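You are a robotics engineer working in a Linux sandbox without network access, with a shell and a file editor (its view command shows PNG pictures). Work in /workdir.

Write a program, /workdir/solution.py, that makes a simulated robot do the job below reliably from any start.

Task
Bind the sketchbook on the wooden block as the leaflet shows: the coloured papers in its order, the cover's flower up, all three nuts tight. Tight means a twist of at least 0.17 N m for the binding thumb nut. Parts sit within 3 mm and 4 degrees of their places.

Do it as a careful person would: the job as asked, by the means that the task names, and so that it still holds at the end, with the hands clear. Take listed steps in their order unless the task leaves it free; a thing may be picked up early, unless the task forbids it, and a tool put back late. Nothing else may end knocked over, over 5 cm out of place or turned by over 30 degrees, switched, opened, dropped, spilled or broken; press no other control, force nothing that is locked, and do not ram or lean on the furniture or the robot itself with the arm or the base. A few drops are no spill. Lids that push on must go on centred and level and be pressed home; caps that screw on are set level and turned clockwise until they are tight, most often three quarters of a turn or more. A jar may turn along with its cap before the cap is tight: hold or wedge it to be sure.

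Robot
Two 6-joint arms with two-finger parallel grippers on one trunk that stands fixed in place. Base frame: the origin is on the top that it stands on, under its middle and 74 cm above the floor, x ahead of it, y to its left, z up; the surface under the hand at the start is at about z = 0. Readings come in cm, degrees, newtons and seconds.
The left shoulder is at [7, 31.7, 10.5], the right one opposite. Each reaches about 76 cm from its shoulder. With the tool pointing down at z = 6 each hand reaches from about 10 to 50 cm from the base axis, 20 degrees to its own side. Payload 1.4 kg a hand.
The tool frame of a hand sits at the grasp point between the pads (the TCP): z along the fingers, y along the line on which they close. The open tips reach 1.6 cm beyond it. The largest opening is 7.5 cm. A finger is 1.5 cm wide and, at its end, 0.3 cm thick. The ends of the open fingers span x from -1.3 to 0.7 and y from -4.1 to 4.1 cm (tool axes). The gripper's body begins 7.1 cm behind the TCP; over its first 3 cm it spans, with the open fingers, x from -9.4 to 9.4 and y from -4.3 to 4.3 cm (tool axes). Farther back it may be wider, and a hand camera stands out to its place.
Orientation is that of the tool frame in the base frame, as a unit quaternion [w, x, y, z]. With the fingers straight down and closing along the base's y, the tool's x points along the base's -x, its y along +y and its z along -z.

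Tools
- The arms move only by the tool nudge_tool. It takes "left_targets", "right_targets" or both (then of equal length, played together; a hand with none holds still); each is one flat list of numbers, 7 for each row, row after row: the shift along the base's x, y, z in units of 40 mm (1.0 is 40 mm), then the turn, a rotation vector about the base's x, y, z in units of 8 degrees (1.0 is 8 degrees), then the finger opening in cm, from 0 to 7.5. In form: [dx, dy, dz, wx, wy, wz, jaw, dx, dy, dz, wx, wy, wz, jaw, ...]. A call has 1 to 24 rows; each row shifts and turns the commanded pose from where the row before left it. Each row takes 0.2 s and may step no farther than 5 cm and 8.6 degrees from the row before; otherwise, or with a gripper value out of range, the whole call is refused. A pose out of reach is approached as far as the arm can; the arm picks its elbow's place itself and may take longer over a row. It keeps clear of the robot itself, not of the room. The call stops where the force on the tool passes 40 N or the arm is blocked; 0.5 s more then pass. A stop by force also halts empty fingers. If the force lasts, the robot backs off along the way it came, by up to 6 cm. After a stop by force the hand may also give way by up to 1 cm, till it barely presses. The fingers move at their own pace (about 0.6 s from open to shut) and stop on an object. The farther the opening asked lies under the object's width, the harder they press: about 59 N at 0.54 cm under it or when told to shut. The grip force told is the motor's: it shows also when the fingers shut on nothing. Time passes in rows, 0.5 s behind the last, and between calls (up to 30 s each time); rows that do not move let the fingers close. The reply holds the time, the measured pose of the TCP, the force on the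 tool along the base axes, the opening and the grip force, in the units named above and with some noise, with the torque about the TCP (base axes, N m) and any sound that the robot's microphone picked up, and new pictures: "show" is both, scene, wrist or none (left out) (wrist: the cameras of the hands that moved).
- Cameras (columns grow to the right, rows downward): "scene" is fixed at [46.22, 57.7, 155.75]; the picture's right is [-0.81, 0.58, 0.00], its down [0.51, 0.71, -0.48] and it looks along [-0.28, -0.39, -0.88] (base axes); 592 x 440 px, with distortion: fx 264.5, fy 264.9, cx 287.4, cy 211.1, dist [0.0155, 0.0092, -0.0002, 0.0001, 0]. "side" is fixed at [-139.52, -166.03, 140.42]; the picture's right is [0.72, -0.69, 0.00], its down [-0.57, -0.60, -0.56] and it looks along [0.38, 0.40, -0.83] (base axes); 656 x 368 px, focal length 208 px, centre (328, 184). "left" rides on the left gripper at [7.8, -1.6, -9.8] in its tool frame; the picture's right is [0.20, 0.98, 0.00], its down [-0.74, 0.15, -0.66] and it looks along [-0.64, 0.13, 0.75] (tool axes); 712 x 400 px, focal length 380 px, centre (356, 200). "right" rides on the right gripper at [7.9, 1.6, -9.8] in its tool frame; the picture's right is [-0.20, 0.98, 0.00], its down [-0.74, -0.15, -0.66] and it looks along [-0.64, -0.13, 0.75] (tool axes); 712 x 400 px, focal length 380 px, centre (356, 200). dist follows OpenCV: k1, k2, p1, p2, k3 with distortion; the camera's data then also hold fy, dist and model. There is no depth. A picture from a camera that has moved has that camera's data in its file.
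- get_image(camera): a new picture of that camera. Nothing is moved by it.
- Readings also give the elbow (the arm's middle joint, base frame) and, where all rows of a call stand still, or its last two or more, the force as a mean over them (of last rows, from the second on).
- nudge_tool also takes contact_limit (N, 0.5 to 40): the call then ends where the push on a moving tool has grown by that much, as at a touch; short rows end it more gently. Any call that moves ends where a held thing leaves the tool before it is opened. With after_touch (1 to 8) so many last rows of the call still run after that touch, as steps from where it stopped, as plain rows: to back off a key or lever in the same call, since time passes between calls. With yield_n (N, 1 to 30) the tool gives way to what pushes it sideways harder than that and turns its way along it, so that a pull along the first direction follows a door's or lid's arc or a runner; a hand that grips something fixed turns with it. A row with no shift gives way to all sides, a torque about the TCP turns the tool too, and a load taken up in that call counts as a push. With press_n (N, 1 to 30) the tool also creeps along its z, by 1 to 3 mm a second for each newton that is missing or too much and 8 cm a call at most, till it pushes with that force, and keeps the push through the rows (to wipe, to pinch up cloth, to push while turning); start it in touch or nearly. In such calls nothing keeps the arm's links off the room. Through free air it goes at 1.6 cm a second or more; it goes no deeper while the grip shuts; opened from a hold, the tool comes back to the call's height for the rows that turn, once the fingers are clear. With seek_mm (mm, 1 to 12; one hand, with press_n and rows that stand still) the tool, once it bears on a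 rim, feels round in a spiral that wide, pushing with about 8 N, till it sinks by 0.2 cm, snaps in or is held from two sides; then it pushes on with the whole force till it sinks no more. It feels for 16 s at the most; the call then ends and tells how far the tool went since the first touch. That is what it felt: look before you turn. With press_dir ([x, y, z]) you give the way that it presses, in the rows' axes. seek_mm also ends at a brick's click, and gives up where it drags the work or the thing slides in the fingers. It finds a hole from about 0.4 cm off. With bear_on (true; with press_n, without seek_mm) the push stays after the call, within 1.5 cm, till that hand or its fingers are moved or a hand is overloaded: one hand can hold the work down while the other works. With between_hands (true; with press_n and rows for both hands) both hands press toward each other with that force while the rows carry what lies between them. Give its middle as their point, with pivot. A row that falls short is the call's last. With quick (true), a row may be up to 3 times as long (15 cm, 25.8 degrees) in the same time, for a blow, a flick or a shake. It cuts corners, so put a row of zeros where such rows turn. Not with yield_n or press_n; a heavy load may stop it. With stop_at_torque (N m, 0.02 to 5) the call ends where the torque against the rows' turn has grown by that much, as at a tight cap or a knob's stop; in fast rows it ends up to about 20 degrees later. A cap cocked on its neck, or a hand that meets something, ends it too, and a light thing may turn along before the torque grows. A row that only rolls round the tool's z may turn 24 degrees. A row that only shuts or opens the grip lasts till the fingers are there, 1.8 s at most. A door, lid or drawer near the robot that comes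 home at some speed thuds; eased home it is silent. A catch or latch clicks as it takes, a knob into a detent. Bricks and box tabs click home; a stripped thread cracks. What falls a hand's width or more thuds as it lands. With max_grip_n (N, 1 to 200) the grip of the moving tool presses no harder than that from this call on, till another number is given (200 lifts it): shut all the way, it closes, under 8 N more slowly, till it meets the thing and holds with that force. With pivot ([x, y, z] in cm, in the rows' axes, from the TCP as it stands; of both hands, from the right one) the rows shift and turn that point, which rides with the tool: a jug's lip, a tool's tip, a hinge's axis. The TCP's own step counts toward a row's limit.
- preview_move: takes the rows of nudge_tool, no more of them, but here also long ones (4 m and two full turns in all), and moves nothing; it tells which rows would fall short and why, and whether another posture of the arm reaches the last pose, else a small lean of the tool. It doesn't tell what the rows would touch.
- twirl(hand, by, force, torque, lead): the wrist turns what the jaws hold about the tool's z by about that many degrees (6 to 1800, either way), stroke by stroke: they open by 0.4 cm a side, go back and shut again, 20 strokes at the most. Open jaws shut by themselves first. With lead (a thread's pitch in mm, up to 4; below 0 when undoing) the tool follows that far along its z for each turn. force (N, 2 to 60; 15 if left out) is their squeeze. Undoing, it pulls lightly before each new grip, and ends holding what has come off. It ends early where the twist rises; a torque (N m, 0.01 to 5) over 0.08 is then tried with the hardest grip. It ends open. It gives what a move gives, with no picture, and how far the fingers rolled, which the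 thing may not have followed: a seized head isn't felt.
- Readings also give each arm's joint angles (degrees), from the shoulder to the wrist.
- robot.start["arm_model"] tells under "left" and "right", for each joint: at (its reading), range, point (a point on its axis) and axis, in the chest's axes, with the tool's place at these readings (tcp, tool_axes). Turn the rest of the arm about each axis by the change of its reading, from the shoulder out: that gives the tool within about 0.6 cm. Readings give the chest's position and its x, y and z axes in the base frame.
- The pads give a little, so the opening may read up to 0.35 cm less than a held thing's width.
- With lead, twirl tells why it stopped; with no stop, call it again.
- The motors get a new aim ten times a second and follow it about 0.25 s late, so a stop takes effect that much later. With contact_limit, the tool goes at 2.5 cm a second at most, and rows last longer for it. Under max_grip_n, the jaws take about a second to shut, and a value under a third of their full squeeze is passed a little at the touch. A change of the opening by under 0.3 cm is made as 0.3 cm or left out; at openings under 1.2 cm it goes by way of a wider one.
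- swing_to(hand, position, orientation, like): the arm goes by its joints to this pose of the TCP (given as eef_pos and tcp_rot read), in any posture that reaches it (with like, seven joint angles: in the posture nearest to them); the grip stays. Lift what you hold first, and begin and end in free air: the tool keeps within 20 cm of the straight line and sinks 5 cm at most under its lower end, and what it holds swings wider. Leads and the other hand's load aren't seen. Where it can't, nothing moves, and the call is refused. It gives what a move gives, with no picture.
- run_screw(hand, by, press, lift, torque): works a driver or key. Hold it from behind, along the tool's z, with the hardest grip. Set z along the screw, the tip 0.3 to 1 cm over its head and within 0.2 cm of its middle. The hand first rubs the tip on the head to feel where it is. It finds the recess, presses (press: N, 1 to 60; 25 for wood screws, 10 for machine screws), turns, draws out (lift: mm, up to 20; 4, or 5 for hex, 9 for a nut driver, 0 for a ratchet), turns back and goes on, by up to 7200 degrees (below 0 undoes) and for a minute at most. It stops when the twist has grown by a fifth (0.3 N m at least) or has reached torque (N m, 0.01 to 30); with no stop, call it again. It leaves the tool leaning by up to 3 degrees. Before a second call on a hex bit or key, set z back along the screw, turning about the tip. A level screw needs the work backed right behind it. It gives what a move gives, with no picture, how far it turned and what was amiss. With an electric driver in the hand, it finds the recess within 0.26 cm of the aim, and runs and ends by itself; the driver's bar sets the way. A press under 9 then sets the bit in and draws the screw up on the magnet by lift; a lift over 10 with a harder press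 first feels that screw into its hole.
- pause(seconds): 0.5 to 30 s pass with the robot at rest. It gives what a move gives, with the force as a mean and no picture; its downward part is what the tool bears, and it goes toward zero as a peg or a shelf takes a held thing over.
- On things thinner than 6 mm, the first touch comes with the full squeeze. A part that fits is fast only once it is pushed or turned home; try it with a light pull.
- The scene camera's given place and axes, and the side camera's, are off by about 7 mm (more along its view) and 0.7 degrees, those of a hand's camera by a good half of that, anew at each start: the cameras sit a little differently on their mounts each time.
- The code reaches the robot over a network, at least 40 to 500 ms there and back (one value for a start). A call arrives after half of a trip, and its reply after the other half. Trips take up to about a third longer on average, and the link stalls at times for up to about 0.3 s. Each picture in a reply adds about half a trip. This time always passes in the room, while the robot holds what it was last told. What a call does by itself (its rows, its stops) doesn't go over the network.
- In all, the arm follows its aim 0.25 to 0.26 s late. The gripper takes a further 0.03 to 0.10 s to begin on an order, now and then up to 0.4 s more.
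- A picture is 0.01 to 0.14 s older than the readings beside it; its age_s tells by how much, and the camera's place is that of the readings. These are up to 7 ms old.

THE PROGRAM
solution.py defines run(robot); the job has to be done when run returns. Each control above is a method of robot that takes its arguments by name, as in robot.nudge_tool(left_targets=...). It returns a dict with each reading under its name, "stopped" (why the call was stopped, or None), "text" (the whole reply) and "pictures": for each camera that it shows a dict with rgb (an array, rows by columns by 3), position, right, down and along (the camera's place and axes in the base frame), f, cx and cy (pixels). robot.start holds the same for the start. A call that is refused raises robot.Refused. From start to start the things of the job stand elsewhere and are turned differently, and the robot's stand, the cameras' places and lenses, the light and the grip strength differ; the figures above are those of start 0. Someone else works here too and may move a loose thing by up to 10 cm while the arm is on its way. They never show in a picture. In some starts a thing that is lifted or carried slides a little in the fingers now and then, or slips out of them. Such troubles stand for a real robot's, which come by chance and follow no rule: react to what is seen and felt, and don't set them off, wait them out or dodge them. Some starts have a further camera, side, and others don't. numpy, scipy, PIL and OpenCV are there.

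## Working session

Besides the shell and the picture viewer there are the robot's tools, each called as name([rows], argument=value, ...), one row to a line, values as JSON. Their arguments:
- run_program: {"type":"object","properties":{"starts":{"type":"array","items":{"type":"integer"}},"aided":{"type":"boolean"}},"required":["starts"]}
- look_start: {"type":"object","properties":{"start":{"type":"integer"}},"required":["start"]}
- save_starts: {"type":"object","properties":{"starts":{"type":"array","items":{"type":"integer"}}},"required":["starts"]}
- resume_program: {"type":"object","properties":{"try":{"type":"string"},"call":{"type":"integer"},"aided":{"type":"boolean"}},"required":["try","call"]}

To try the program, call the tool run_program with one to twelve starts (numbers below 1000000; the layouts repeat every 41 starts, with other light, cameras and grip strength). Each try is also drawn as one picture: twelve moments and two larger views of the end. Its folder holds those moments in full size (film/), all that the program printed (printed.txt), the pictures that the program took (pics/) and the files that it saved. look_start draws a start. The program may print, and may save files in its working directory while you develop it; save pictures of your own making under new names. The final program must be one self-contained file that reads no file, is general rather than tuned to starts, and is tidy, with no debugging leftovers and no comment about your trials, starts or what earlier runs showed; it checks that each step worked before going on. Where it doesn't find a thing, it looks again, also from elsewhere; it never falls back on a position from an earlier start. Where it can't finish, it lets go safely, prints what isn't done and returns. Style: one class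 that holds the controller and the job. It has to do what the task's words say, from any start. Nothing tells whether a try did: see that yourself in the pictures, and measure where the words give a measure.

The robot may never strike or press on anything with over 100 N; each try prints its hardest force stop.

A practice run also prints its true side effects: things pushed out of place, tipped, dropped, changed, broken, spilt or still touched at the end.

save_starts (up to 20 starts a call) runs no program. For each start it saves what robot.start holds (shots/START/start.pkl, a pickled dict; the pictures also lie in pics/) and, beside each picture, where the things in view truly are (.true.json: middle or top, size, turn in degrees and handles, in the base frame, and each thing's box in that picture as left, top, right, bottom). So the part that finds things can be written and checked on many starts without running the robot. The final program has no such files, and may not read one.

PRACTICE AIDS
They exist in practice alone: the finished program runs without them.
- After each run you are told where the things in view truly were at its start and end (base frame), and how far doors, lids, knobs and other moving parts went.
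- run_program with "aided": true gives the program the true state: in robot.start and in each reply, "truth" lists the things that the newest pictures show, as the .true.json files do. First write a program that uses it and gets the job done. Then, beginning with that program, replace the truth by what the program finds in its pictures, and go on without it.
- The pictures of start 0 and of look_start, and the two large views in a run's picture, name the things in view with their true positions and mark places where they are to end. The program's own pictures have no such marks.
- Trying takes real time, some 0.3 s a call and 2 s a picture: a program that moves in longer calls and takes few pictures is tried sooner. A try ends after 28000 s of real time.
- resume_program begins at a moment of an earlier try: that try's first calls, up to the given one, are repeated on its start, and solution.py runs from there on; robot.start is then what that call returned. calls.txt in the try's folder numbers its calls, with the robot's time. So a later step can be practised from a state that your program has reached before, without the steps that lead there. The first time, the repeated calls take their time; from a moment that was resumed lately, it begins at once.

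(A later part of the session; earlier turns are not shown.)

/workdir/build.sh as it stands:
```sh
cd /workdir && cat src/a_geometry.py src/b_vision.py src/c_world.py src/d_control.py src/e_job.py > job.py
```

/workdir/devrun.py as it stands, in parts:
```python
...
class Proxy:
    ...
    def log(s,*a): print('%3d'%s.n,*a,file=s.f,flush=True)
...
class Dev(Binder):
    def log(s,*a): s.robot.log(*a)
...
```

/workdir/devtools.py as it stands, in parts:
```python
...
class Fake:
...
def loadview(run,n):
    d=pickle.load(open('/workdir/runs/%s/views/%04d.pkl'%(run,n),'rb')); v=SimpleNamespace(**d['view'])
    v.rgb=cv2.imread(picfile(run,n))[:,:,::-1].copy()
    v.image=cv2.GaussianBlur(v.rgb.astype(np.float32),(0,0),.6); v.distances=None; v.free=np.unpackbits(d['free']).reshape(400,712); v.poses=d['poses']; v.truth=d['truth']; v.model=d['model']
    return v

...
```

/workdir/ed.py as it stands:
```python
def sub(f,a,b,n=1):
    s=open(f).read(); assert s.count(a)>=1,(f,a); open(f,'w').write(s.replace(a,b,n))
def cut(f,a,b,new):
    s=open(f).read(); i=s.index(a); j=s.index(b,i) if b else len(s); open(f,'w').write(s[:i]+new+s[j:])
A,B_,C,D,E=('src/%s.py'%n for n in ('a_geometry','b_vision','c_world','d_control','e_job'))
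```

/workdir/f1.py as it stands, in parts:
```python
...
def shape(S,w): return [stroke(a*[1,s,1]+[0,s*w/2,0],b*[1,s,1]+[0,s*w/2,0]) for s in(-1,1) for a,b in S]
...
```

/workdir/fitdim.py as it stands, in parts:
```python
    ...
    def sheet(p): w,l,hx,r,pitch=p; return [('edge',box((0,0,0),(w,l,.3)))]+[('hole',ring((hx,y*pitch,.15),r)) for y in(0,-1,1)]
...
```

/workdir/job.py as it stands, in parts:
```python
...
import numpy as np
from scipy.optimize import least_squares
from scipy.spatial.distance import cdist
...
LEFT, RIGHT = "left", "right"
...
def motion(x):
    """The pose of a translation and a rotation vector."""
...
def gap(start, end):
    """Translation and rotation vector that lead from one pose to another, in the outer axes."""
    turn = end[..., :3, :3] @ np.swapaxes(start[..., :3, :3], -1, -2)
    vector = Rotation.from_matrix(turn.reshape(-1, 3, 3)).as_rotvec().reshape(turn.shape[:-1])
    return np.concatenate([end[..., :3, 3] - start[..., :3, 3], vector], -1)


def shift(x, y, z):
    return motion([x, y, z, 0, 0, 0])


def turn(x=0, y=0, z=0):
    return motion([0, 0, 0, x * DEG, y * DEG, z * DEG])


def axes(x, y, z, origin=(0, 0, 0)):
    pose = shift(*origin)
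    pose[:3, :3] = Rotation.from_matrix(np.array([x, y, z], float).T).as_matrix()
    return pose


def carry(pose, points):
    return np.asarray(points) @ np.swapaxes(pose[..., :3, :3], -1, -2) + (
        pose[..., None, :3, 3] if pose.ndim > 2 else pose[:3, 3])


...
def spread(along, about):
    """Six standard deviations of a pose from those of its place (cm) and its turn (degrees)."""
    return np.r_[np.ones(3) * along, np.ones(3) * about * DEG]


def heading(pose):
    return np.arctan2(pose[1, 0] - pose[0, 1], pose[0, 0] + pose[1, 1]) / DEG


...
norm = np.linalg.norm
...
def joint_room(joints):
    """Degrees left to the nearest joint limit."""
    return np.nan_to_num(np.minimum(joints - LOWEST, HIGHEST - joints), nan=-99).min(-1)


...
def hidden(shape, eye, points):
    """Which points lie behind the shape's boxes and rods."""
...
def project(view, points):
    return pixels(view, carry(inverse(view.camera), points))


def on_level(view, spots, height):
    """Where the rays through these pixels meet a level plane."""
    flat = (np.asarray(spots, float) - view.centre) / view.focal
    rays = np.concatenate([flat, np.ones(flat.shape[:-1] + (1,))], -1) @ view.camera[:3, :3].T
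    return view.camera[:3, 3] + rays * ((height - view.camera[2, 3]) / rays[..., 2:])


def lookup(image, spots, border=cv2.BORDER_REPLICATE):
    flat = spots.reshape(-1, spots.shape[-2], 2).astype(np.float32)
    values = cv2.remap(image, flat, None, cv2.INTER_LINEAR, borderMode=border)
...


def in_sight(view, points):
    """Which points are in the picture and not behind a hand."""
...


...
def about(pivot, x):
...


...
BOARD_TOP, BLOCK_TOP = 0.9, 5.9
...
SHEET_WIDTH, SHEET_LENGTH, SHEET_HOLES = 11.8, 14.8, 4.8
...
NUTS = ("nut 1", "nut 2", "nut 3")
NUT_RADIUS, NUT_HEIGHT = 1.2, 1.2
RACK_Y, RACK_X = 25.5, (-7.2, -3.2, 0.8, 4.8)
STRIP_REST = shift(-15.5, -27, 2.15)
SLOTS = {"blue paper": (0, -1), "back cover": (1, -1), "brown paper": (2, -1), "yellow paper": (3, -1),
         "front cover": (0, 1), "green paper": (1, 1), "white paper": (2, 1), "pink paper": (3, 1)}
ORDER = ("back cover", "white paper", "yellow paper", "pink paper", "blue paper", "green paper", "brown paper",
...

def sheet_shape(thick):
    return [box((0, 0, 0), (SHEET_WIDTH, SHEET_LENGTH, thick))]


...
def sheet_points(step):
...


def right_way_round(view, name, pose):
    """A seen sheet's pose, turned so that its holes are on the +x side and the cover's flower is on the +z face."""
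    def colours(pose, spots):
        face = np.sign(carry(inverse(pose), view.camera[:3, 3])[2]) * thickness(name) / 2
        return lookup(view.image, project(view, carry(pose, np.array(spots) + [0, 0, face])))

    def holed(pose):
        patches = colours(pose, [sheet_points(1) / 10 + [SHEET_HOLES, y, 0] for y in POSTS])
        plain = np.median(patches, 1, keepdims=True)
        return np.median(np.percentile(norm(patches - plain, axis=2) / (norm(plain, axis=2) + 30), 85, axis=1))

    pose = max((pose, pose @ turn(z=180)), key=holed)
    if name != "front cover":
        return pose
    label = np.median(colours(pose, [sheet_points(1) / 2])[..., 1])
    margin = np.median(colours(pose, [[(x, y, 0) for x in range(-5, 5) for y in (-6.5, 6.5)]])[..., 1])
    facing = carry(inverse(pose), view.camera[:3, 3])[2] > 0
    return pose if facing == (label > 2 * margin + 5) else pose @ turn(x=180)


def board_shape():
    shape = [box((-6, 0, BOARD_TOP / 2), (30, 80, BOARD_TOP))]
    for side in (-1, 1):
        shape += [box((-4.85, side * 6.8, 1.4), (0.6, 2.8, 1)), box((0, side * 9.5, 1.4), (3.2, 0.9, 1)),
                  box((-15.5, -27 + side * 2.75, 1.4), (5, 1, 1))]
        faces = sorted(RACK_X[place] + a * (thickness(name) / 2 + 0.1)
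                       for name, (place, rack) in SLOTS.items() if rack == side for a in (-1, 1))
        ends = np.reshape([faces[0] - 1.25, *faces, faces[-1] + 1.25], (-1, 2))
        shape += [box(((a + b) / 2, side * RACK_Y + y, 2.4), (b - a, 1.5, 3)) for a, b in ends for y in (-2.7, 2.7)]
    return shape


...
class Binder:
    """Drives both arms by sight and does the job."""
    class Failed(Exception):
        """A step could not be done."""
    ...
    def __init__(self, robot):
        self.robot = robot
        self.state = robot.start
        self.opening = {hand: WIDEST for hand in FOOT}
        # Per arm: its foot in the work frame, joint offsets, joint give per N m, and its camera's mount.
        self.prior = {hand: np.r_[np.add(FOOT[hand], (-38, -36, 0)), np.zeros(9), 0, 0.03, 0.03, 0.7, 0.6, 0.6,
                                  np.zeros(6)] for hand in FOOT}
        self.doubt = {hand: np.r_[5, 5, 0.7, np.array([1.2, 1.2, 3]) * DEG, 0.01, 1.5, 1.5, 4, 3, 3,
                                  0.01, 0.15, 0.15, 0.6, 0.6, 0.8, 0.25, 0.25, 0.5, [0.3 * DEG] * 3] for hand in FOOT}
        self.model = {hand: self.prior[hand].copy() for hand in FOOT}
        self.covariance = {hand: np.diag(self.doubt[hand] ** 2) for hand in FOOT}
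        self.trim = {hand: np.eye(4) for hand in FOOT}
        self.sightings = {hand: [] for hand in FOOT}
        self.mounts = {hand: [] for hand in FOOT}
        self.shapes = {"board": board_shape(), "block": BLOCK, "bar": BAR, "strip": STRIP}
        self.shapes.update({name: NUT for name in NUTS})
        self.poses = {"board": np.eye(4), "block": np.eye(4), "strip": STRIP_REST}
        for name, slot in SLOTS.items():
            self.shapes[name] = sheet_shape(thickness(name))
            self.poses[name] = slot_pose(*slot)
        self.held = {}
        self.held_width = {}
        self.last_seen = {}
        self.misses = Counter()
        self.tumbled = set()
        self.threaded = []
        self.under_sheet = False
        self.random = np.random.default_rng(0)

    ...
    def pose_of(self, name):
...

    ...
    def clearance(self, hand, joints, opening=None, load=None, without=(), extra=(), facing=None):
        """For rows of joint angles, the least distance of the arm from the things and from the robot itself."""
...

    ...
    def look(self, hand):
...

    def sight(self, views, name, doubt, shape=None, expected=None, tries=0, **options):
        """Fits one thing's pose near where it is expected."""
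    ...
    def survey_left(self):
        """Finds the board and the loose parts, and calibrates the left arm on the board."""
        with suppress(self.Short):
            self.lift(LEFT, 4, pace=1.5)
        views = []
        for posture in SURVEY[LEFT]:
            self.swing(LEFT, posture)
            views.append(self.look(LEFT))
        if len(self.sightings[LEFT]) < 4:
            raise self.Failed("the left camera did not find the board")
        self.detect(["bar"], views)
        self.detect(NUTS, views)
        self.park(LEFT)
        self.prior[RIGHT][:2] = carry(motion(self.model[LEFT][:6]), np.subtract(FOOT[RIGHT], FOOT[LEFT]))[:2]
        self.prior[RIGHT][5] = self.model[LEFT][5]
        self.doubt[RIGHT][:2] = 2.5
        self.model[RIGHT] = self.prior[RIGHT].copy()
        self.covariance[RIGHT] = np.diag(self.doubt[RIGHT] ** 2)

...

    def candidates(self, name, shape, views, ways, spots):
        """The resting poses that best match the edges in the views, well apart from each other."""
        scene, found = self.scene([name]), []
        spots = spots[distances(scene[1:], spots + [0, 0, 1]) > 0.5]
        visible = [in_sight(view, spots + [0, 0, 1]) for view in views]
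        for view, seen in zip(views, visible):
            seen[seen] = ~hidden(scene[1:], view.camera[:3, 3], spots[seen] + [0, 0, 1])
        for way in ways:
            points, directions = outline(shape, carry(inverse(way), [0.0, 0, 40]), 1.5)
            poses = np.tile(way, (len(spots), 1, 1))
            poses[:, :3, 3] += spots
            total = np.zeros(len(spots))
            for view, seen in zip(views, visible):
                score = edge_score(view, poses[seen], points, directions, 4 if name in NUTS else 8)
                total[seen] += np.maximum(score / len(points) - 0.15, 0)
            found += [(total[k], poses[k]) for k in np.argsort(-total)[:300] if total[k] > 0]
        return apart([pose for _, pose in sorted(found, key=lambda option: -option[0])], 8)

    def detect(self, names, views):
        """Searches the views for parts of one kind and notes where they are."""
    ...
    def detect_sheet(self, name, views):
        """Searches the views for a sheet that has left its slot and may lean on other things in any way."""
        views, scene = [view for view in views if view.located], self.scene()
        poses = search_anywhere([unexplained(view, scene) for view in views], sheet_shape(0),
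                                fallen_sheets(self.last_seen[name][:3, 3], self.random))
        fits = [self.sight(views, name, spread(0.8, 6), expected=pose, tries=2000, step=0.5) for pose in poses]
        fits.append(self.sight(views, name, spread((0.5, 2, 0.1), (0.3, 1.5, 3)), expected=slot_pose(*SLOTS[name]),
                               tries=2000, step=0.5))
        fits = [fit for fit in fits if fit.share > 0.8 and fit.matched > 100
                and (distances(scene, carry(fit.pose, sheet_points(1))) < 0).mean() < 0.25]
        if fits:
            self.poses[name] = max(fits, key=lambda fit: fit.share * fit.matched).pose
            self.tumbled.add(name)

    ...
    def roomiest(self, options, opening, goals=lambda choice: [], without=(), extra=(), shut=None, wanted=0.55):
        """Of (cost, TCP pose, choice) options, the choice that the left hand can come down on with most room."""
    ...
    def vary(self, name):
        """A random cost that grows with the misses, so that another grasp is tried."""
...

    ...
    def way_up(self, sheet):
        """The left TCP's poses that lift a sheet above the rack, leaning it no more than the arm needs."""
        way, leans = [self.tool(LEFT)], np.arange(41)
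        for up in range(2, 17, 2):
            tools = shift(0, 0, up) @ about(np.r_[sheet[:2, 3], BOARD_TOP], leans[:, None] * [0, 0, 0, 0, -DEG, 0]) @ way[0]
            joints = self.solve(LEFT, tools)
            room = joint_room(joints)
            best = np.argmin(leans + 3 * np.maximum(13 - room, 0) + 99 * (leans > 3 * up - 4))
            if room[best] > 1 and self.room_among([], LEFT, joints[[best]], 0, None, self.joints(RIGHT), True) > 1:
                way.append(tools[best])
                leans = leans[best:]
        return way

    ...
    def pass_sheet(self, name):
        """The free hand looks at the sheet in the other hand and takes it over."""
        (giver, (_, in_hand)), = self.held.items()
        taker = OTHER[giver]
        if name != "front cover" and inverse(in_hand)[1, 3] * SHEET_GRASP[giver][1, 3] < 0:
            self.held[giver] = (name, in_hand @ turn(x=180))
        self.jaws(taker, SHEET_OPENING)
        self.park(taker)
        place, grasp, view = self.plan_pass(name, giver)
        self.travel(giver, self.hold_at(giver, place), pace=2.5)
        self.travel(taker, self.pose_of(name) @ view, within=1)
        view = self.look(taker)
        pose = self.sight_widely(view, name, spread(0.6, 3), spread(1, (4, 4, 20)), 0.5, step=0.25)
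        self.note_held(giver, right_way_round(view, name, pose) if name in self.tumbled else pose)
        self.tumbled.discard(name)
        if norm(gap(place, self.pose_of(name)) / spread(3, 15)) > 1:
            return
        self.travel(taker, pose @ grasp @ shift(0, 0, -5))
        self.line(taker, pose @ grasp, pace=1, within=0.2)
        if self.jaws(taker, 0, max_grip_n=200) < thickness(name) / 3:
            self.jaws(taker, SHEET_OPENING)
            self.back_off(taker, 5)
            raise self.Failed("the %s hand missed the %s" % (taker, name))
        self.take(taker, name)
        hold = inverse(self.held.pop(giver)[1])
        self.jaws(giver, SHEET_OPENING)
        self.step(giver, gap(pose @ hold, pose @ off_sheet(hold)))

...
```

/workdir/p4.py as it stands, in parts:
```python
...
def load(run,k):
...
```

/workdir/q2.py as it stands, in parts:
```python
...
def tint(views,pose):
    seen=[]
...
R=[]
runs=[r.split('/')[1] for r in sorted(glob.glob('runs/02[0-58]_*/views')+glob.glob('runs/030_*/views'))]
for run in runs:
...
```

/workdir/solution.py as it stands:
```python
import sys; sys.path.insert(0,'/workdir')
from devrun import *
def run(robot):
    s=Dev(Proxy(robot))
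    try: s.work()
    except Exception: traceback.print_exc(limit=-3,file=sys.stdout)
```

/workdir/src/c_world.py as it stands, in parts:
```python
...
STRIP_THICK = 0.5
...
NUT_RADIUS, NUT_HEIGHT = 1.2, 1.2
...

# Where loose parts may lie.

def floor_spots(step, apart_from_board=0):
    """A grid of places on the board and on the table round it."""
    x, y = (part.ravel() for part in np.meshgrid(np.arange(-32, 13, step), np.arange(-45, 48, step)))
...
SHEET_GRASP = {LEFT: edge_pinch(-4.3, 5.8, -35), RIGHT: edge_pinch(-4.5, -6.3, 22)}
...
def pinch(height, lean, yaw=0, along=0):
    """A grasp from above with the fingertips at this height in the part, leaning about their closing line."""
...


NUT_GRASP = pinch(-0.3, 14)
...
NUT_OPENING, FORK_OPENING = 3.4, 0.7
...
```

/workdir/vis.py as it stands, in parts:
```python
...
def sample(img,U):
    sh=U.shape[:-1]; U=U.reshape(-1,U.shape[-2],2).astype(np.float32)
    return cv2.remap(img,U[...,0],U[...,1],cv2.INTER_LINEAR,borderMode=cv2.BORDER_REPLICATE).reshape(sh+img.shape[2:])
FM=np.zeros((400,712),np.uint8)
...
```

```bash
cd /workdir && python3 - <<'E'
from ed import *
cut(C,'SLOTS = {"blue paper"','def sheet_shape(','''# The covers and papers in the leaflet's order, and their tints: the logarithms of red, green and blue less their mean.
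TINTS = {"back cover": (0, 0, 0), "white paper": (-0.09, -0.05, 0.13), "yellow paper": (0.24, 0.17, -0.41),
         "pink paper": (0.11, -0.23, 0.12), "blue paper": (-0.32, -0.06, 0.38), "green paper": (-0.17, 0.21, -0.04),
         "brown paper": (0.23, -0.05, -0.18), "front cover": (0, 0, 0)}
ORDER = tuple(TINTS)
# The racks' slots as (x, side of the board); the first and the last are the narrow ones for the covers.
SLOTS = ((-3.2, -1), (-7.2, -1), (0.8, -1), (4.8, -1), (-3.2, 1), (0.8, 1), (4.8, 1), (-7.2, 1))


def thickness(sheet):
    return 0.3 if "cover" in sheet else 0.5


STACK_TOP = BLOCK_TOP + sum(map(thickness, ORDER))


def slot_pose(x, side):
    """A sheet upright in the rack, holes down."""
    return axes((0, 0, -1), (0, -side, 0), (-side, 0, 0), (x, side * RACK_Y, BOARD_TOP + SHEET_WIDTH / 2))


''')
sub(C,'RACK_Y, RACK_X = 25.5, (-7.2, -3.2, 0.8, 4.8)','RACK_Y = 25.5')
sub(C,'''        faces = sorted(RACK_X[place] + a * (thickness(name) / 2 + 0.1)
                       for name, (place, rack) in SLOTS.items() if rack == side for a in (-1, 1))
''','''        faces = sorted(x + a * (thickness(name) / 2 + 0.1)
                       for name, (x, rack) in zip(ORDER, SLOTS) if rack == side for a in (-1, 1))
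''')
sub(D,'''        self.poses = {"board": np.eye(4), "block": np.eye(4), "strip": STRIP_REST}
        for name, slot in SLOTS.items():
            self.shapes[name] = sheet_shape(thickness(name))
            self.poses[name] = slot_pose(*slot)
''','''        self.shapes.update({name: sheet_shape(thickness(name)) for name in ORDER})
        self.slots = {name: slot_pose(*slot) for name, slot in zip(ORDER, SLOTS)}
        self.poses = {"board": np.eye(4), "block": np.eye(4), "strip": STRIP_REST, **self.slots}
''')
sub(E,'''expected=slot_pose(*SLOTS[name]),
                               tries=2000, step=0.5))''','''expected=self.slots[name],
                               tries=2000, step=0.5))''')
sub(E,'''        self.detect(["bar"], views)
        self.detect(NUTS, views)
''','''        self.sort_sheets([view for view in views if view.located])
        self.detect(["bar"], views)
        self.detect(NUTS, views)
''')
sub(E,'''    def candidates(self,''','''    def sort_sheets(self, views):
        """Tells by their colours which cover or paper stands in which slot."""
        scene, tints = self.scene(), []
        for name, slot in self.slots.items():
            points = carry(slot, np.vstack([sheet_points(1) + [0, 0, side * thickness(name) / 2] for side in (-1, 1)]))
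            colours = np.vstack([lookup(view.image, project(view, points))[
                in_sight(view, points) & ~hidden(scene, view.camera[:3, 3], points)] for view in views])
            if len(colours) < 30:
                raise self.Failed("the racks were not seen well enough")
            logs = np.log(colours + 10)
            tints.append(np.median(logs - logs.mean(1, keepdims=True), 0))
        thick = [[thickness(name)] for name in ORDER]
        misfit = cdist(list(TINTS.values()), tints - np.mean(tints, 0)) + 99 * cdist(thick, thick)
        self.slots = {name: self.slots[ORDER[k]] for name, k in zip(ORDER, linear_sum_assignment(misfit)[1])}
        self.poses.update(self.slots)

    def candidates(self,''')
sub(A,'import least_squares','import least_squares, linear_sum_assignment')
E
sh build.sh; grep -n "SLOTS\|RACK_X" job.py devrun.py
cat > q3.py <<'E'
from devtools import *
import job,pickle
true={"blue paper": (-7.2, -1), "back cover": (-3.2, -1), "brown paper": (0.8, -1), "yellow paper": (4.8, -1),
         "front cover": (-7.2, 1), "green paper": (-3.2, 1), "white paper": (0.8, 1), "pink paper": (4.8, 1)}
got=[]
oc=job.cdist
def cd(a,b):
    if np.shape(a)[1]==3: got.append(np.array(b))
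    return oc(a,b)
job.cdist=cd
runs=[r.split('/')[1] for r in sorted(glob.glob('runs/02[0-58]_*/views')+glob.glob('runs/030_*/views'))]
T=[];bad=0
for run in runs:
    vs=sorted(int(f[:4]) for f in os.listdir('runs/%s/views'%run))[:12]
    if len(vs)<12 or vs[0]>5: continue
    V=[v for v in (loadview(run,n) for n in vs) if getattr(v,'located',0) and v.hand=='left']
    s=Binder(Fake({})); s.sort_sheets(V)
    bad+=any(not np.allclose(s.slots[n],slot_pose(*true[n])) for n in ORDER)
    T.append([got[-1][SLOTS.index(true[n])] for n in ORDER])
print(len(T),bad); print(np.mean(T,0)); print(np.std(T,0))
E
python3 q3.py
```

```text
job.py:523:SLOTS = ((-3.2, -1), (-7.2, -1), (0.8, -1), (4.8, -1), (-3.2, 1), (0.8, 1), (4.8, 1), (-7.2, 1))
job.py:577:                       for name, (x, rack) in zip(ORDER, SLOTS) if rack == side for a in (-1, 1))
job.py:746:        self.slots = {name: slot_pose(*slot) for name, slot in zip(ORDER, SLOTS)}
48 6
[[-0.05 -0.04  0.09]
 [-0.08 -0.01  0.09]
 [ 0.26  0.21 -0.46]
 [ 0.12 -0.19  0.08]
 [-0.3  -0.02  0.33]
 [-0.16  0.25 -0.09]
 [ 0.24 -0.01 -0.23]
 [-0.02 -0.19  0.19]]
[[0.05 0.   0.05]
 [0.01 0.01 0.02]
 [0.02 0.01 0.02]
 [0.01 0.   0.01]
 [0.03 0.01 0.04]
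 [0.01 0.01 0.01]
 [0.02 0.01 0.02]
 [0.02 0.03 0.04]]
```

```bash
cd /workdir && python3 - <<'E'
from ed import *
cut(C,'TINTS = {','ORDER = tuple','''TINTS = {"back cover": (-0.05, -0.04, 0.09), "white paper": (-0.08, -0.01, 0.09), "yellow paper": (0.26, 0.21, -0.46),
         "pink paper": (0.12, -0.19, 0.08), "blue paper": (-0.30, -0.02, 0.33), "green paper": (-0.16, 0.25, -0.09),
         "brown paper": (0.24, -0.01, -0.23), "front cover": (-0.02, -0.19, 0.19)}
''')
E
sh build.sh; cat >> q3.py <<'E'
T=np.array(T); ref=np.array(list(TINTS.values())); m=[]
for t in T:
    D=oc(ref,t); best=9
    for i in range(8):
        for j in range(i):
            if thickness(ORDER[i])==thickness(ORDER[j]):
                g=D[i,j]+D[j,i]-D[i,i]-D[j,j]
                if g<best: best,pair=g,(ORDER[i],ORDER[j])
    m.append((round(best,2),pair))
print(sorted(m)[:6])
E
python3 q3.py | sed -n '1p;$p'
```

```text
48 0
[(np.float64(0.14), ('front cover', 'back cover')), (np.float64(0.15), ('front cover', 'back cover')), (np.float64(0.16), ('front cover', 'back cover')), (np.float64(0.17), ('front cover', 'back cover')), (np.float64(0.2), ('front cover', 'back cover')), (np.float64(0.2), ('front cover', 'back cover'))]
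```

```bash
cd /workdir && cat > q4.py <<'E'
from devtools import *
import job,pickle
true={"blue paper": (-7.2, -1), "back cover": (-3.2, -1), "brown paper": (0.8, -1), "yellow paper": (4.8, -1),
         "front cover": (-7.2, 1), "green paper": (-3.2, 1), "white paper": (0.8, 1), "pink paper": (4.8, 1)}
runs=[r.split('/')[1] for r in sorted(glob.glob('runs/01*_*/views')+glob.glob('runs/02[0-58]_*/views')+glob.glob('runs/030_*/views'))]
s=Binder(Fake({})); scene=s.scene(); R=[]
for run in runs:
    vs=sorted(int(f[:4]) for f in os.listdir('runs/%s/views'%run))[:12]
    if len(vs)<12 or vs[0]>5: continue
    try: V=[v for v in (loadview(run,n) for n in vs) if getattr(v,'located',0) and v.hand=='left']
    except Exception: continue
    r=[]
    for name in ORDER:
        points = carry(slot_pose(*true[name]), np.vstack([sheet_points(1) + [0, 0, side * thickness(name) / 2] for side in (-1, 1)]))
        r.append(np.vstack([lookup(view.image, project(view, points))[in_sight(view, points) & ~hidden(scene, view.camera[:3, 3], points)] for view in V]))
    R.append(r)
pickle.dump(R,open('tints.pkl','wb'))
E
python3 q4.py; cat > q5.py <<'E'
from devtools import *
R=pickle.load(open('tints.pkl','rb')); print(len(R))
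for label,f in [('chroma',lambda l:np.median(l-l.mean(1,keepdims=True),0)),('chroma mean',lambda l:np.mean(l-l.mean(1,keepdims=True),0))]+[('%.1f %s'%(w,g.__name__),lambda l,w=w,g=g:g(l-w*l.mean(1,keepdims=True),0)) for w in (0.8,0.6,0.3) for g in (np.median,np.mean)]:
    T=np.array([[f(np.log(c+10)) for c in r] for r in R]); T-=T.mean(1,keepdims=True); ref=T.mean(0); M=[]
    for t in T:
        D=cdist(ref,t); M.append(D+D.T-np.diag(D)[:,None]-np.diag(D))
    M=np.array(M); p=M[:,1:7,1:7]+9*np.eye(6)
    print(label,'covers min %.2f mean %.2f sd %.2f'%(M[:,0,7].min(),M[:,0,7].mean(),M[:,0,7].std()),'papers min %.2f'%p.min(), 'z %.1f'%(p.mean(0)/(p.std(0)+1e-9)).min())
    if label=='0.6 mean': print(ref.round(2).tolist())
E
python3 q5.py
```

```text
83
chroma covers min -0.04 mean 0.24 sd 0.08 papers min -0.68 z 3.0
chroma mean covers min -0.03 mean 0.33 sd 0.10 papers min -0.44 z 2.9
0.8 median covers min 0.01 mean 0.46 sd 0.12 papers min -0.52 z 2.8
0.8 mean covers min -0.06 mean 0.53 sd 0.14 papers min -0.41 z 2.9
0.6 median covers min -0.15 mean 0.86 sd 0.23 papers min -0.38 z 2.3
0.6 mean covers min -0.19 mean 0.90 sd 0.24 papers min -0.44 z 2.9
[[-0.25, -0.23999999463558197, -0.14000000059604645], [0.019999999552965164, 0.10000000149011612, 0.1599999964237213], [0.28999999165534973, 0.23999999463558197, -0.36000001430511475], [0.14000000059604645, -0.10999999940395355, 0.12999999523162842], [-0.18000000715255737, 0.05999999865889549, 0.3499999940395355], [-0.20999999344348907, 0.15000000596046448, -0.15000000596046448], [0.14000000059604645, -0.07999999821186066, -0.28999999165534973], [0.03999999910593033, -0.10999999940395355, 0.28999999165534973]]
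0.3 median covers min -0.26 mean 1.33 sd 0.35 papers min -0.55 z 1.7
0.3 mean covers min -0.43 mean 1.52 sd 0.42 papers min -0.51 z 2.2
```

```bash
cd /workdir && cat > q6.py <<'E'
from devtools import *
R=pickle.load(open('tints.pkl','rb'))
runs=[r.split('/')[1] for r in sorted(glob.glob('runs/01*_*/views')+glob.glob('runs/02[0-58]_*/views')+glob.glob('runs/030_*/views'))]
ok=[]
for run in runs:
    vs=sorted(int(f[:4]) for f in os.listdir('runs/%s/views'%run))[:12]
    if len(vs)<12 or vs[0]>5: continue
    ok.append(run)
print(len(ok),len(R))
f=lambda l:np.mean(l-.7*l.mean(1,keepdims=True),0)
T=np.array([[f(np.log(c+10)) for c in r] for r in R]); T-=T.mean(1,keepdims=True); ref=np.median(T,0); out=[]
for run,t,r in zip(ok,T,R):
    D=cdist(ref,t); M=D+D.T-np.diag(D)[:,None]-np.diag(D)
    out.append((round(float(min(M[0,7],(M[1:7,1:7]+9*np.eye(6)).min())),2),run,round(float(M[0,7]),2),min(map(len,r))))
for o in sorted(out)[:10]: print(o)
print([tuple(round(float(x),2) for x in r) for r in ref])
E
python3 q6.py
```

```text
83 83
(-0.43, '019_start88', 0.21, 214)
(-0.4, '019_start85', 0.08, 249)
(-0.3, '019_start90', 0.1, 234)
(-0.26, '019_start93', -0.13, 240)
(-0.16, '019_start87', -0.02, 210)
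(-0.12, '019_start84', 0.07, 241)
(0.24, '022_start105', 0.81, 305)
(0.25, '016_start55', 0.69, 336)
(0.27, '015_start14', 0.72, 344)
(0.27, '015_start17', 0.82, 296)
[(-0.22, -0.2, -0.07), (-0.0, 0.07, 0.14), (0.3, 0.24, -0.41), (0.14, -0.13, 0.13), (-0.18, 0.08, 0.4), (-0.21, 0.18, -0.15), (0.15, -0.1, -0.31), (0.04, -0.14, 0.28)]
```

```bash
cd /workdir && for r in 019_start88 019_start85 019_start93 019_start86 022_start105; do echo $r $(ls runs/$r/views | wc -l) $(ls runs/$r/pics | grep png | grep -v '^000' | wc -l) $(ls runs/$r/pics | grep png | sed -n '3,7p'); done
```

```text
019_start88 197 218 000_scene.png 000_side.png 004_left.png 006_left.png 009_left.png
019_start85 195 219 000_scene.png 000_side.png 004_left.png 006_left.png 009_left.png
019_start93 191 214 000_scene.png 000_side.png 004_left.png 006_left.png 009_left.png
019_start86 0 0 000_scene.png
022_start105 176 176 000_scene.png 000_side.png 004_left.png 006_left.png 009_left.pngls: cannot access 'runs/019_start86/views': No such file or directory
```

```bash
cd /workdir && python3 - <<'E'
from ed import *
cut(C,"# The covers and papers in the leaflet's order",'ORDER = tuple','''# The covers and papers in the leaflet's order, each with its tint against the mean of all eight.
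TINTS = {"back cover": (-0.22, -0.20, -0.07), "white paper": (0.00, 0.07, 0.14), "yellow paper": (0.30, 0.24, -0.41),
         "pink paper": (0.14, -0.13, 0.13), "blue paper": (-0.18, 0.08, 0.40), "green paper": (-0.21, 0.18, -0.15),
         "brown paper": (0.15, -0.10, -0.31), "front cover": (0.04, -0.14, 0.28)}
''')
sub(C,'''def right_way_round(''','''def tint(colours):
    """The mean logarithm of red, green and blue, with most of the brightness taken out."""
    logs = np.log(colours + 10)
    return logs.mean(0) - 0.7 * logs.mean()


def right_way_round(''')
sub(E,'''            logs = np.log(colours + 10)
            tints.append(np.median(logs - logs.mean(1, keepdims=True), 0))
''','''            tints.append(tint(colours))
''')
E
sh build.sh; python3 q3.py | sed -n '1p;$p' | cut -c1-200; awk 'length>120{print FILENAME": "FNR": "length}' src/*.py; python3 -m pyflakes job.py 2>&1 | head; python3 - <<'E'
import re
s=open('/workdir/job.py').read()
for n in sorted(set(re.findall(r'def (\w+)',s)+re.findall(r'^([A-Z_]+)\b',s,re.M)+re.findall(r'\b([A-Z][A-Z_]+)\b',s))):
    if len(re.findall(r'\b'+n+r'\b',s))<2: print(n)
E
```

```text
48 0
[(np.float64(0.23), ('blue paper', 'white paper')), (np.float64(0.26), ('blue paper', 'white paper')), (np.float64(0.26), ('blue paper', 'white paper')), (np.float64(0.26), ('blue paper', 'white paper
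src/b_vision.py: 246: 124
src/d_control.py: 213: 123
src/e_job.py: 289: 123
src/e_job.py: 330: 124
src/e_job.py: 493: 125
src/e_job.py: 494: 124
src/e_job.py: 514: 122
src/e_job.py: 524: 124
src/e_job.py: 606: 121
src/e_job.py: 737: 121
src/e_job.py: 786: 122
python3.13: No module named pyflakes
BORDER_REPLICATE
INTER_LINEAR
__init__
on_level
```

```bash
cd /workdir && grep -n "border\|on_level" job.py devrun.py devtools.py; awk 'length>120{print FILENAME":"FNR": "$0}' src/*.py; cat build.sh; cat ed.py
```

```text
job.py:240:def on_level(view, spots, height):
job.py:247:def lookup(image, spots, border=cv2.BORDER_REPLICATE):
job.py:249:    values = cv2.remap(image, flat, None, cv2.INTER_LINEAR, borderMode=border)
src/b_vision.py:246:     for width, keep, jitter in ((22, 1500, 1), (16, 600, 0.7), (11, 300, 0.45), (8, 150, 0.3), (5, 150, 0.15), (4, 999, 0)):
src/d_control.py:213:         if fit.share < max(0.75, share + 0.15) or fit.matched < 200 or norm(gap(np.eye(4), fit.pose) / spread(0.5, 1)) < 1:
src/e_job.py:289:                     if joint_room(joints).min() > 3 and self.clearance(LEFT, joints, FORK_OPENING, None, [name]).min() > 0:
src/e_job.py:330:         fit = self.sight([self.look(LEFT)], name, spread((0.6, 0.6, 0.05), (1, 1, 0.01 if name in NUTS else 4)), tries=3000)
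src/e_job.py:493:         tools = [shift(x, y, z + thickness(name) / 2) @ pinch(0, lean, yaw) for lean in (0, 15) for yaw in range(0, 360, 20)]
src/e_job.py:494:         tool = self.roomiest([(5 * tool[2, 2], tool, tool) for tool in tools], 2, lambda tool: [motion(way) @ tool], [name])
src/e_job.py:514:                         options.append((cost + pitch / 20 + self.vary(name), pose @ entry, (opening, grasp, entry, rise)))
src/e_job.py:524:             tools = shift(0, 0, up) @ about(np.r_[sheet[:2, 3], BOARD_TOP], leans[:, None] * [0, 0, 0, 0, -DEG, 0]) @ way[0]
src/e_job.py:606:             if RIGHT in self.held and norm(gap(np.eye(4), self.held[RIGHT][1] @ SHEET_GRASP[RIGHT]) / spread(2, 15)) < 1:
src/e_job.py:737:         return shift(*self.poses[name][:2, 3], STACK_TOP + STRIP_THICK + NUT_HEIGHT / 2 + 0.05) @ turn(z=yaw) @ NUT_GRASP
src/e_job.py:786:             steps += [(name, partial(self.start_nut, name, post)), ("running down " + name, partial(self.run_down, name))]
cd /workdir && cat src/a_geometry.py src/b_vision.py src/c_world.py src/d_control.py src/e_job.py > job.py
def sub(f,a,b,n=1):
    s=open(f).read(); assert s.count(a)>=1,(f,a); open(f,'w').write(s.replace(a,b,n))
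def cut(f,a,b,new):
    s=open(f).read(); i=s.index(a); j=s.index(b,i) if b else len(s); open(f,'w').write(s[:i]+new+s[j:])
A,B_,C,D,E=('src/%s.py'%n for n in ('a_geometry','b_vision','c_world','d_control','e_job'))
```

```bash
cd /workdir && python3 - <<'E'
from ed import *
cut(B_,'def on_level(','def lookup(','')
sub(B_,'def lookup(image, spots, border=cv2.BORDER_REPLICATE):','def lookup(image, spots):')
sub(B_,'borderMode=border)','borderMode=cv2.BORDER_REPLICATE)')
sub(B_,'''    for width, keep, jitter in ((22, 1500, 1), (16, 600, 0.7), (11, 300, 0.45), (8, 150, 0.3), (5, 150, 0.15), (4, 999, 0)):
''','''    rounds = (22, 1500, 1), (16, 600, 0.7), (11, 300, 0.45), (8, 150, 0.3), (5, 150, 0.15), (4, 999, 0)
    for width, keep, jitter in rounds:
''')
sub(A,'''def heading(pose):''','''def close(one, other, along, about):
    """Whether two poses agree within about so many cm and degrees."""
    return norm(gap(one, other) / spread(along, about)) < 1


def heading(pose):''')
sub(D,'norm(gap(np.eye(4), fit.pose) / spread(0.5, 1)) < 1:','close(np.eye(4), fit.pose, 0.5, 1):')
sub(E,'norm(gap(np.eye(4), self.held[RIGHT][1] @ SHEET_GRASP[RIGHT]) / spread(2, 15)) < 1:','close(np.eye(4), self.held[RIGHT][1] @ SHEET_GRASP[RIGHT], 2, 15):')
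sub(E,'if norm(gap(place, self.pose_of(name)) / spread(3, 15)) > 1:','if not close(place, self.pose_of(name), 3, 15):')
sub(E,'''                    if joint_room(joints).min() > 3 and self.clearance(LEFT, joints, FORK_OPENING, None, [name]).min() > 0:
''','''                    if (joint_room(joints).min() > 3
                            and self.clearance(LEFT, joints, FORK_OPENING, without=[name]).min() > 0):
''')
sub(E,'''        fit = self.sight([self.look(LEFT)], name, spread((0.6, 0.6, 0.05), (1, 1, 0.01 if name in NUTS else 4)), tries=3000)
''','''        doubt = spread((0.6, 0.6, 0.05), (1, 1, 0.01 if name in NUTS else 4))
        fit = self.sight([self.look(LEFT)], name, doubt, tries=3000)
''')
sub(E,'''        tools = [shift(x, y, z + thickness(name) / 2) @ pinch(0, lean, yaw) for lean in (0, 15) for yaw in range(0, 360, 20)]
        tool = self.roomiest([(5 * tool[2, 2], tool, tool) for tool in tools], 2, lambda tool: [motion(way) @ tool], [name])
''','''        tools = [shift(x, y, z + thickness(name) / 2) @ pinch(0, lean, yaw)
                 for lean in (0, 15) for yaw in range(0, 360, 20)]
        options = [(5 * tool[2, 2], tool, tool) for tool in tools]
        tool = self.roomiest(options, 2, lambda start: [motion(way) @ start], [name])
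''')
sub(E,'''                        options.append((cost + pitch / 20 + self.vary(name), pose @ entry, (opening, grasp, entry, rise)))
''','''                        options.append((cost + pitch / 20 + self.vary(name), pose @ entry,
                                        (opening, grasp, entry, rise)))
''')
sub(E,'''        way, leans = [self.tool(LEFT)], np.arange(41)
''','''        way, leans, foot = [self.tool(LEFT)], np.arange(41), np.r_[sheet[:2, 3], BOARD_TOP]
''')
sub(E,'about(np.r_[sheet[:2, 3], BOARD_TOP], leans[:, None]','about(foot, leans[:, None]')
sub(E,'''        return shift(*self.poses[name][:2, 3], STACK_TOP + STRIP_THICK + NUT_HEIGHT / 2 + 0.05) @ turn(z=yaw) @ NUT_GRASP
''','''        height = STACK_TOP + STRIP_THICK + NUT_HEIGHT / 2 + 0.05
        return shift(*self.poses[name][:2, 3], height) @ turn(z=yaw) @ NUT_GRASP
''')
sub(E,'''            steps += [(name, partial(self.start_nut, name, post)), ("running down " + name, partial(self.run_down, name))]
''','''            steps += [(name, partial(self.start_nut, name, post)),
                      ("running down " + name, partial(self.run_down, name))]
''')
sub(C,'''# Where loose parts may lie.

def''','''
# Where loose parts may lie.

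def''')
E
sh build.sh; awk 'length>120{print FILENAME":"FNR": "$0}' src/*.py; python3 -c "import job"; python3 - <<'E'
import ast,builtins,symtable
src=open('/workdir/job.py').read()
t=symtable.symtable(src,'job','exec'); G={s.get_name() for s in t.get_symbols() if s.is_assigned() or s.is_imported() or s.is_namespace()}
def walk(t):
    for s in t.get_symbols():
        n=s.get_name()
        if s.is_global() and s.is_referenced() and n not in G and not hasattr(builtins,n): print('undefined',n,t.get_name())
        if t.get_type()=='function' and s.is_local() and not s.is_referenced() and not n.startswith(('_','.')) and not any(n in [x.get_name() for x in c.get_symbols()] for c in t.get_children()): print('unused',n,t.get_name())
    for c in t.get_children(): walk(c)
walk(t)
E
grep -n "^class\|^    class" job.py; tail -5 src/b_vision.py; head -3 src/c_world.py; tail -3 src/c_world.py | cat -A | cut -c1-50
```

```text
unused pose placed
unused points search_anywhere
unused directions search_anywhere
unused worth search_anywhere
unused opening finger_edges
unused opening hand_hulls
unused side hand_hulls
unused hand hand_balls
unused opening hand_balls
unused x hand_balls
unused x holes
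unused thick holes
unused without scene
unused opening targets
unused scene sort_sheets
unused name sort_sheets
unused points sort_sheets
unused scene detect_sheet
unused choice lambda
unused things roomiest
unused between roomiest
unused poses choose_grasp
unused choice lambda
unused tool start_nut
unused name turn_nut
726:class Binder:
729:    class Failed(Exception):
732:    class Short(Failed):
            pose = pose @ about(pivot, np.linalg.solve(worth * information + prior, worth * pull - prior @ moved))
    good = np.concatenate(trust) > 0.5
    return SimpleNamespace(pose=pose, information=information, matched=good.sum(), share=good.mean())


# The hands, in their tool frames.

FINGER_EDGES = np.array([[[0.60, 0.25, 1.50], [0.58, 0.64, -0.60]], [[0.60, 0.69, -1.12], [0.60, 1.78, -3.72]],
        moving=[(abs(lean) / 20 + 3 * back + abs(s
                for lean in range(-60, 61, 10) for
LOOSE.update({name: LOOSE["nut"] for name in NUTS}
```

```bash
cd /workdir && grep -n -B3 "^class Binder" job.py; grep -n -B3 "^# Fitting shapes\|^# The hands, in\|    # What the hands hold" job.py | cut -c1-60; cp job.py solution.py && cp -r src src_v8
```

```text
723-        moving=[(abs(lean) / 20 + 3 * back + abs(side) / 5, turn(x=side) @ pinch(-0.3, lean) @ shift(0, 0, -back))
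724-                for lean in range(-60, 61, 10) for back in (0, 0.25, 0.5) for side in range(-20, 21, 10)])}
725-LOOSE.update({name: LOOSE["nut"] for name in NUTS})
726:class Binder:
229-    return (norm(np.maximum(over, 0), axis=-1) + np.mini
230-
231-
232:# Fitting shapes to the edges in pictures. A view holds 
--
443-    return SimpleNamespace(pose=pose, information=inform
444-
445-
446:# The hands, in their tool frames.
--
1112-        return self.state[hand + "_width"]
1113-
1114-
1115:    # What the hands hold.
```

```bash
cd /workdir && printf '\n\n' >> src/c_world.py && python3 - <<'E'
s=open('/workdir/src/e_job.py').read(); d=open('/workdir/src/d_control.py').read()
open('/workdir/src/d_control.py','w').write(d.rstrip('\n')+'\n'); open('/workdir/src/e_job.py','w').write('\n'+s.lstrip('\n'))
E
sh build.sh && cp job.py solution.py && rm -rf src_v8 && cp -r src src_v8 && python3 -c "import solution" && grep -n -B3 "^class Binder\|    # What the hands hold" job.py | cut -c1-60; md5sum solution.py
```

```text
725-LOOSE.update({name: LOOSE["nut"] for name in NUTS})
726-
727-
728:class Binder:
--
1113-            self.play(hand, [np.zeros(6)] * 2, **option
1114-        return self.state[hand + "_width"]
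1115-
1116:    # What the hands hold.
32bd5d2387cc440ad54f9f61db079ad4  solution.py
```

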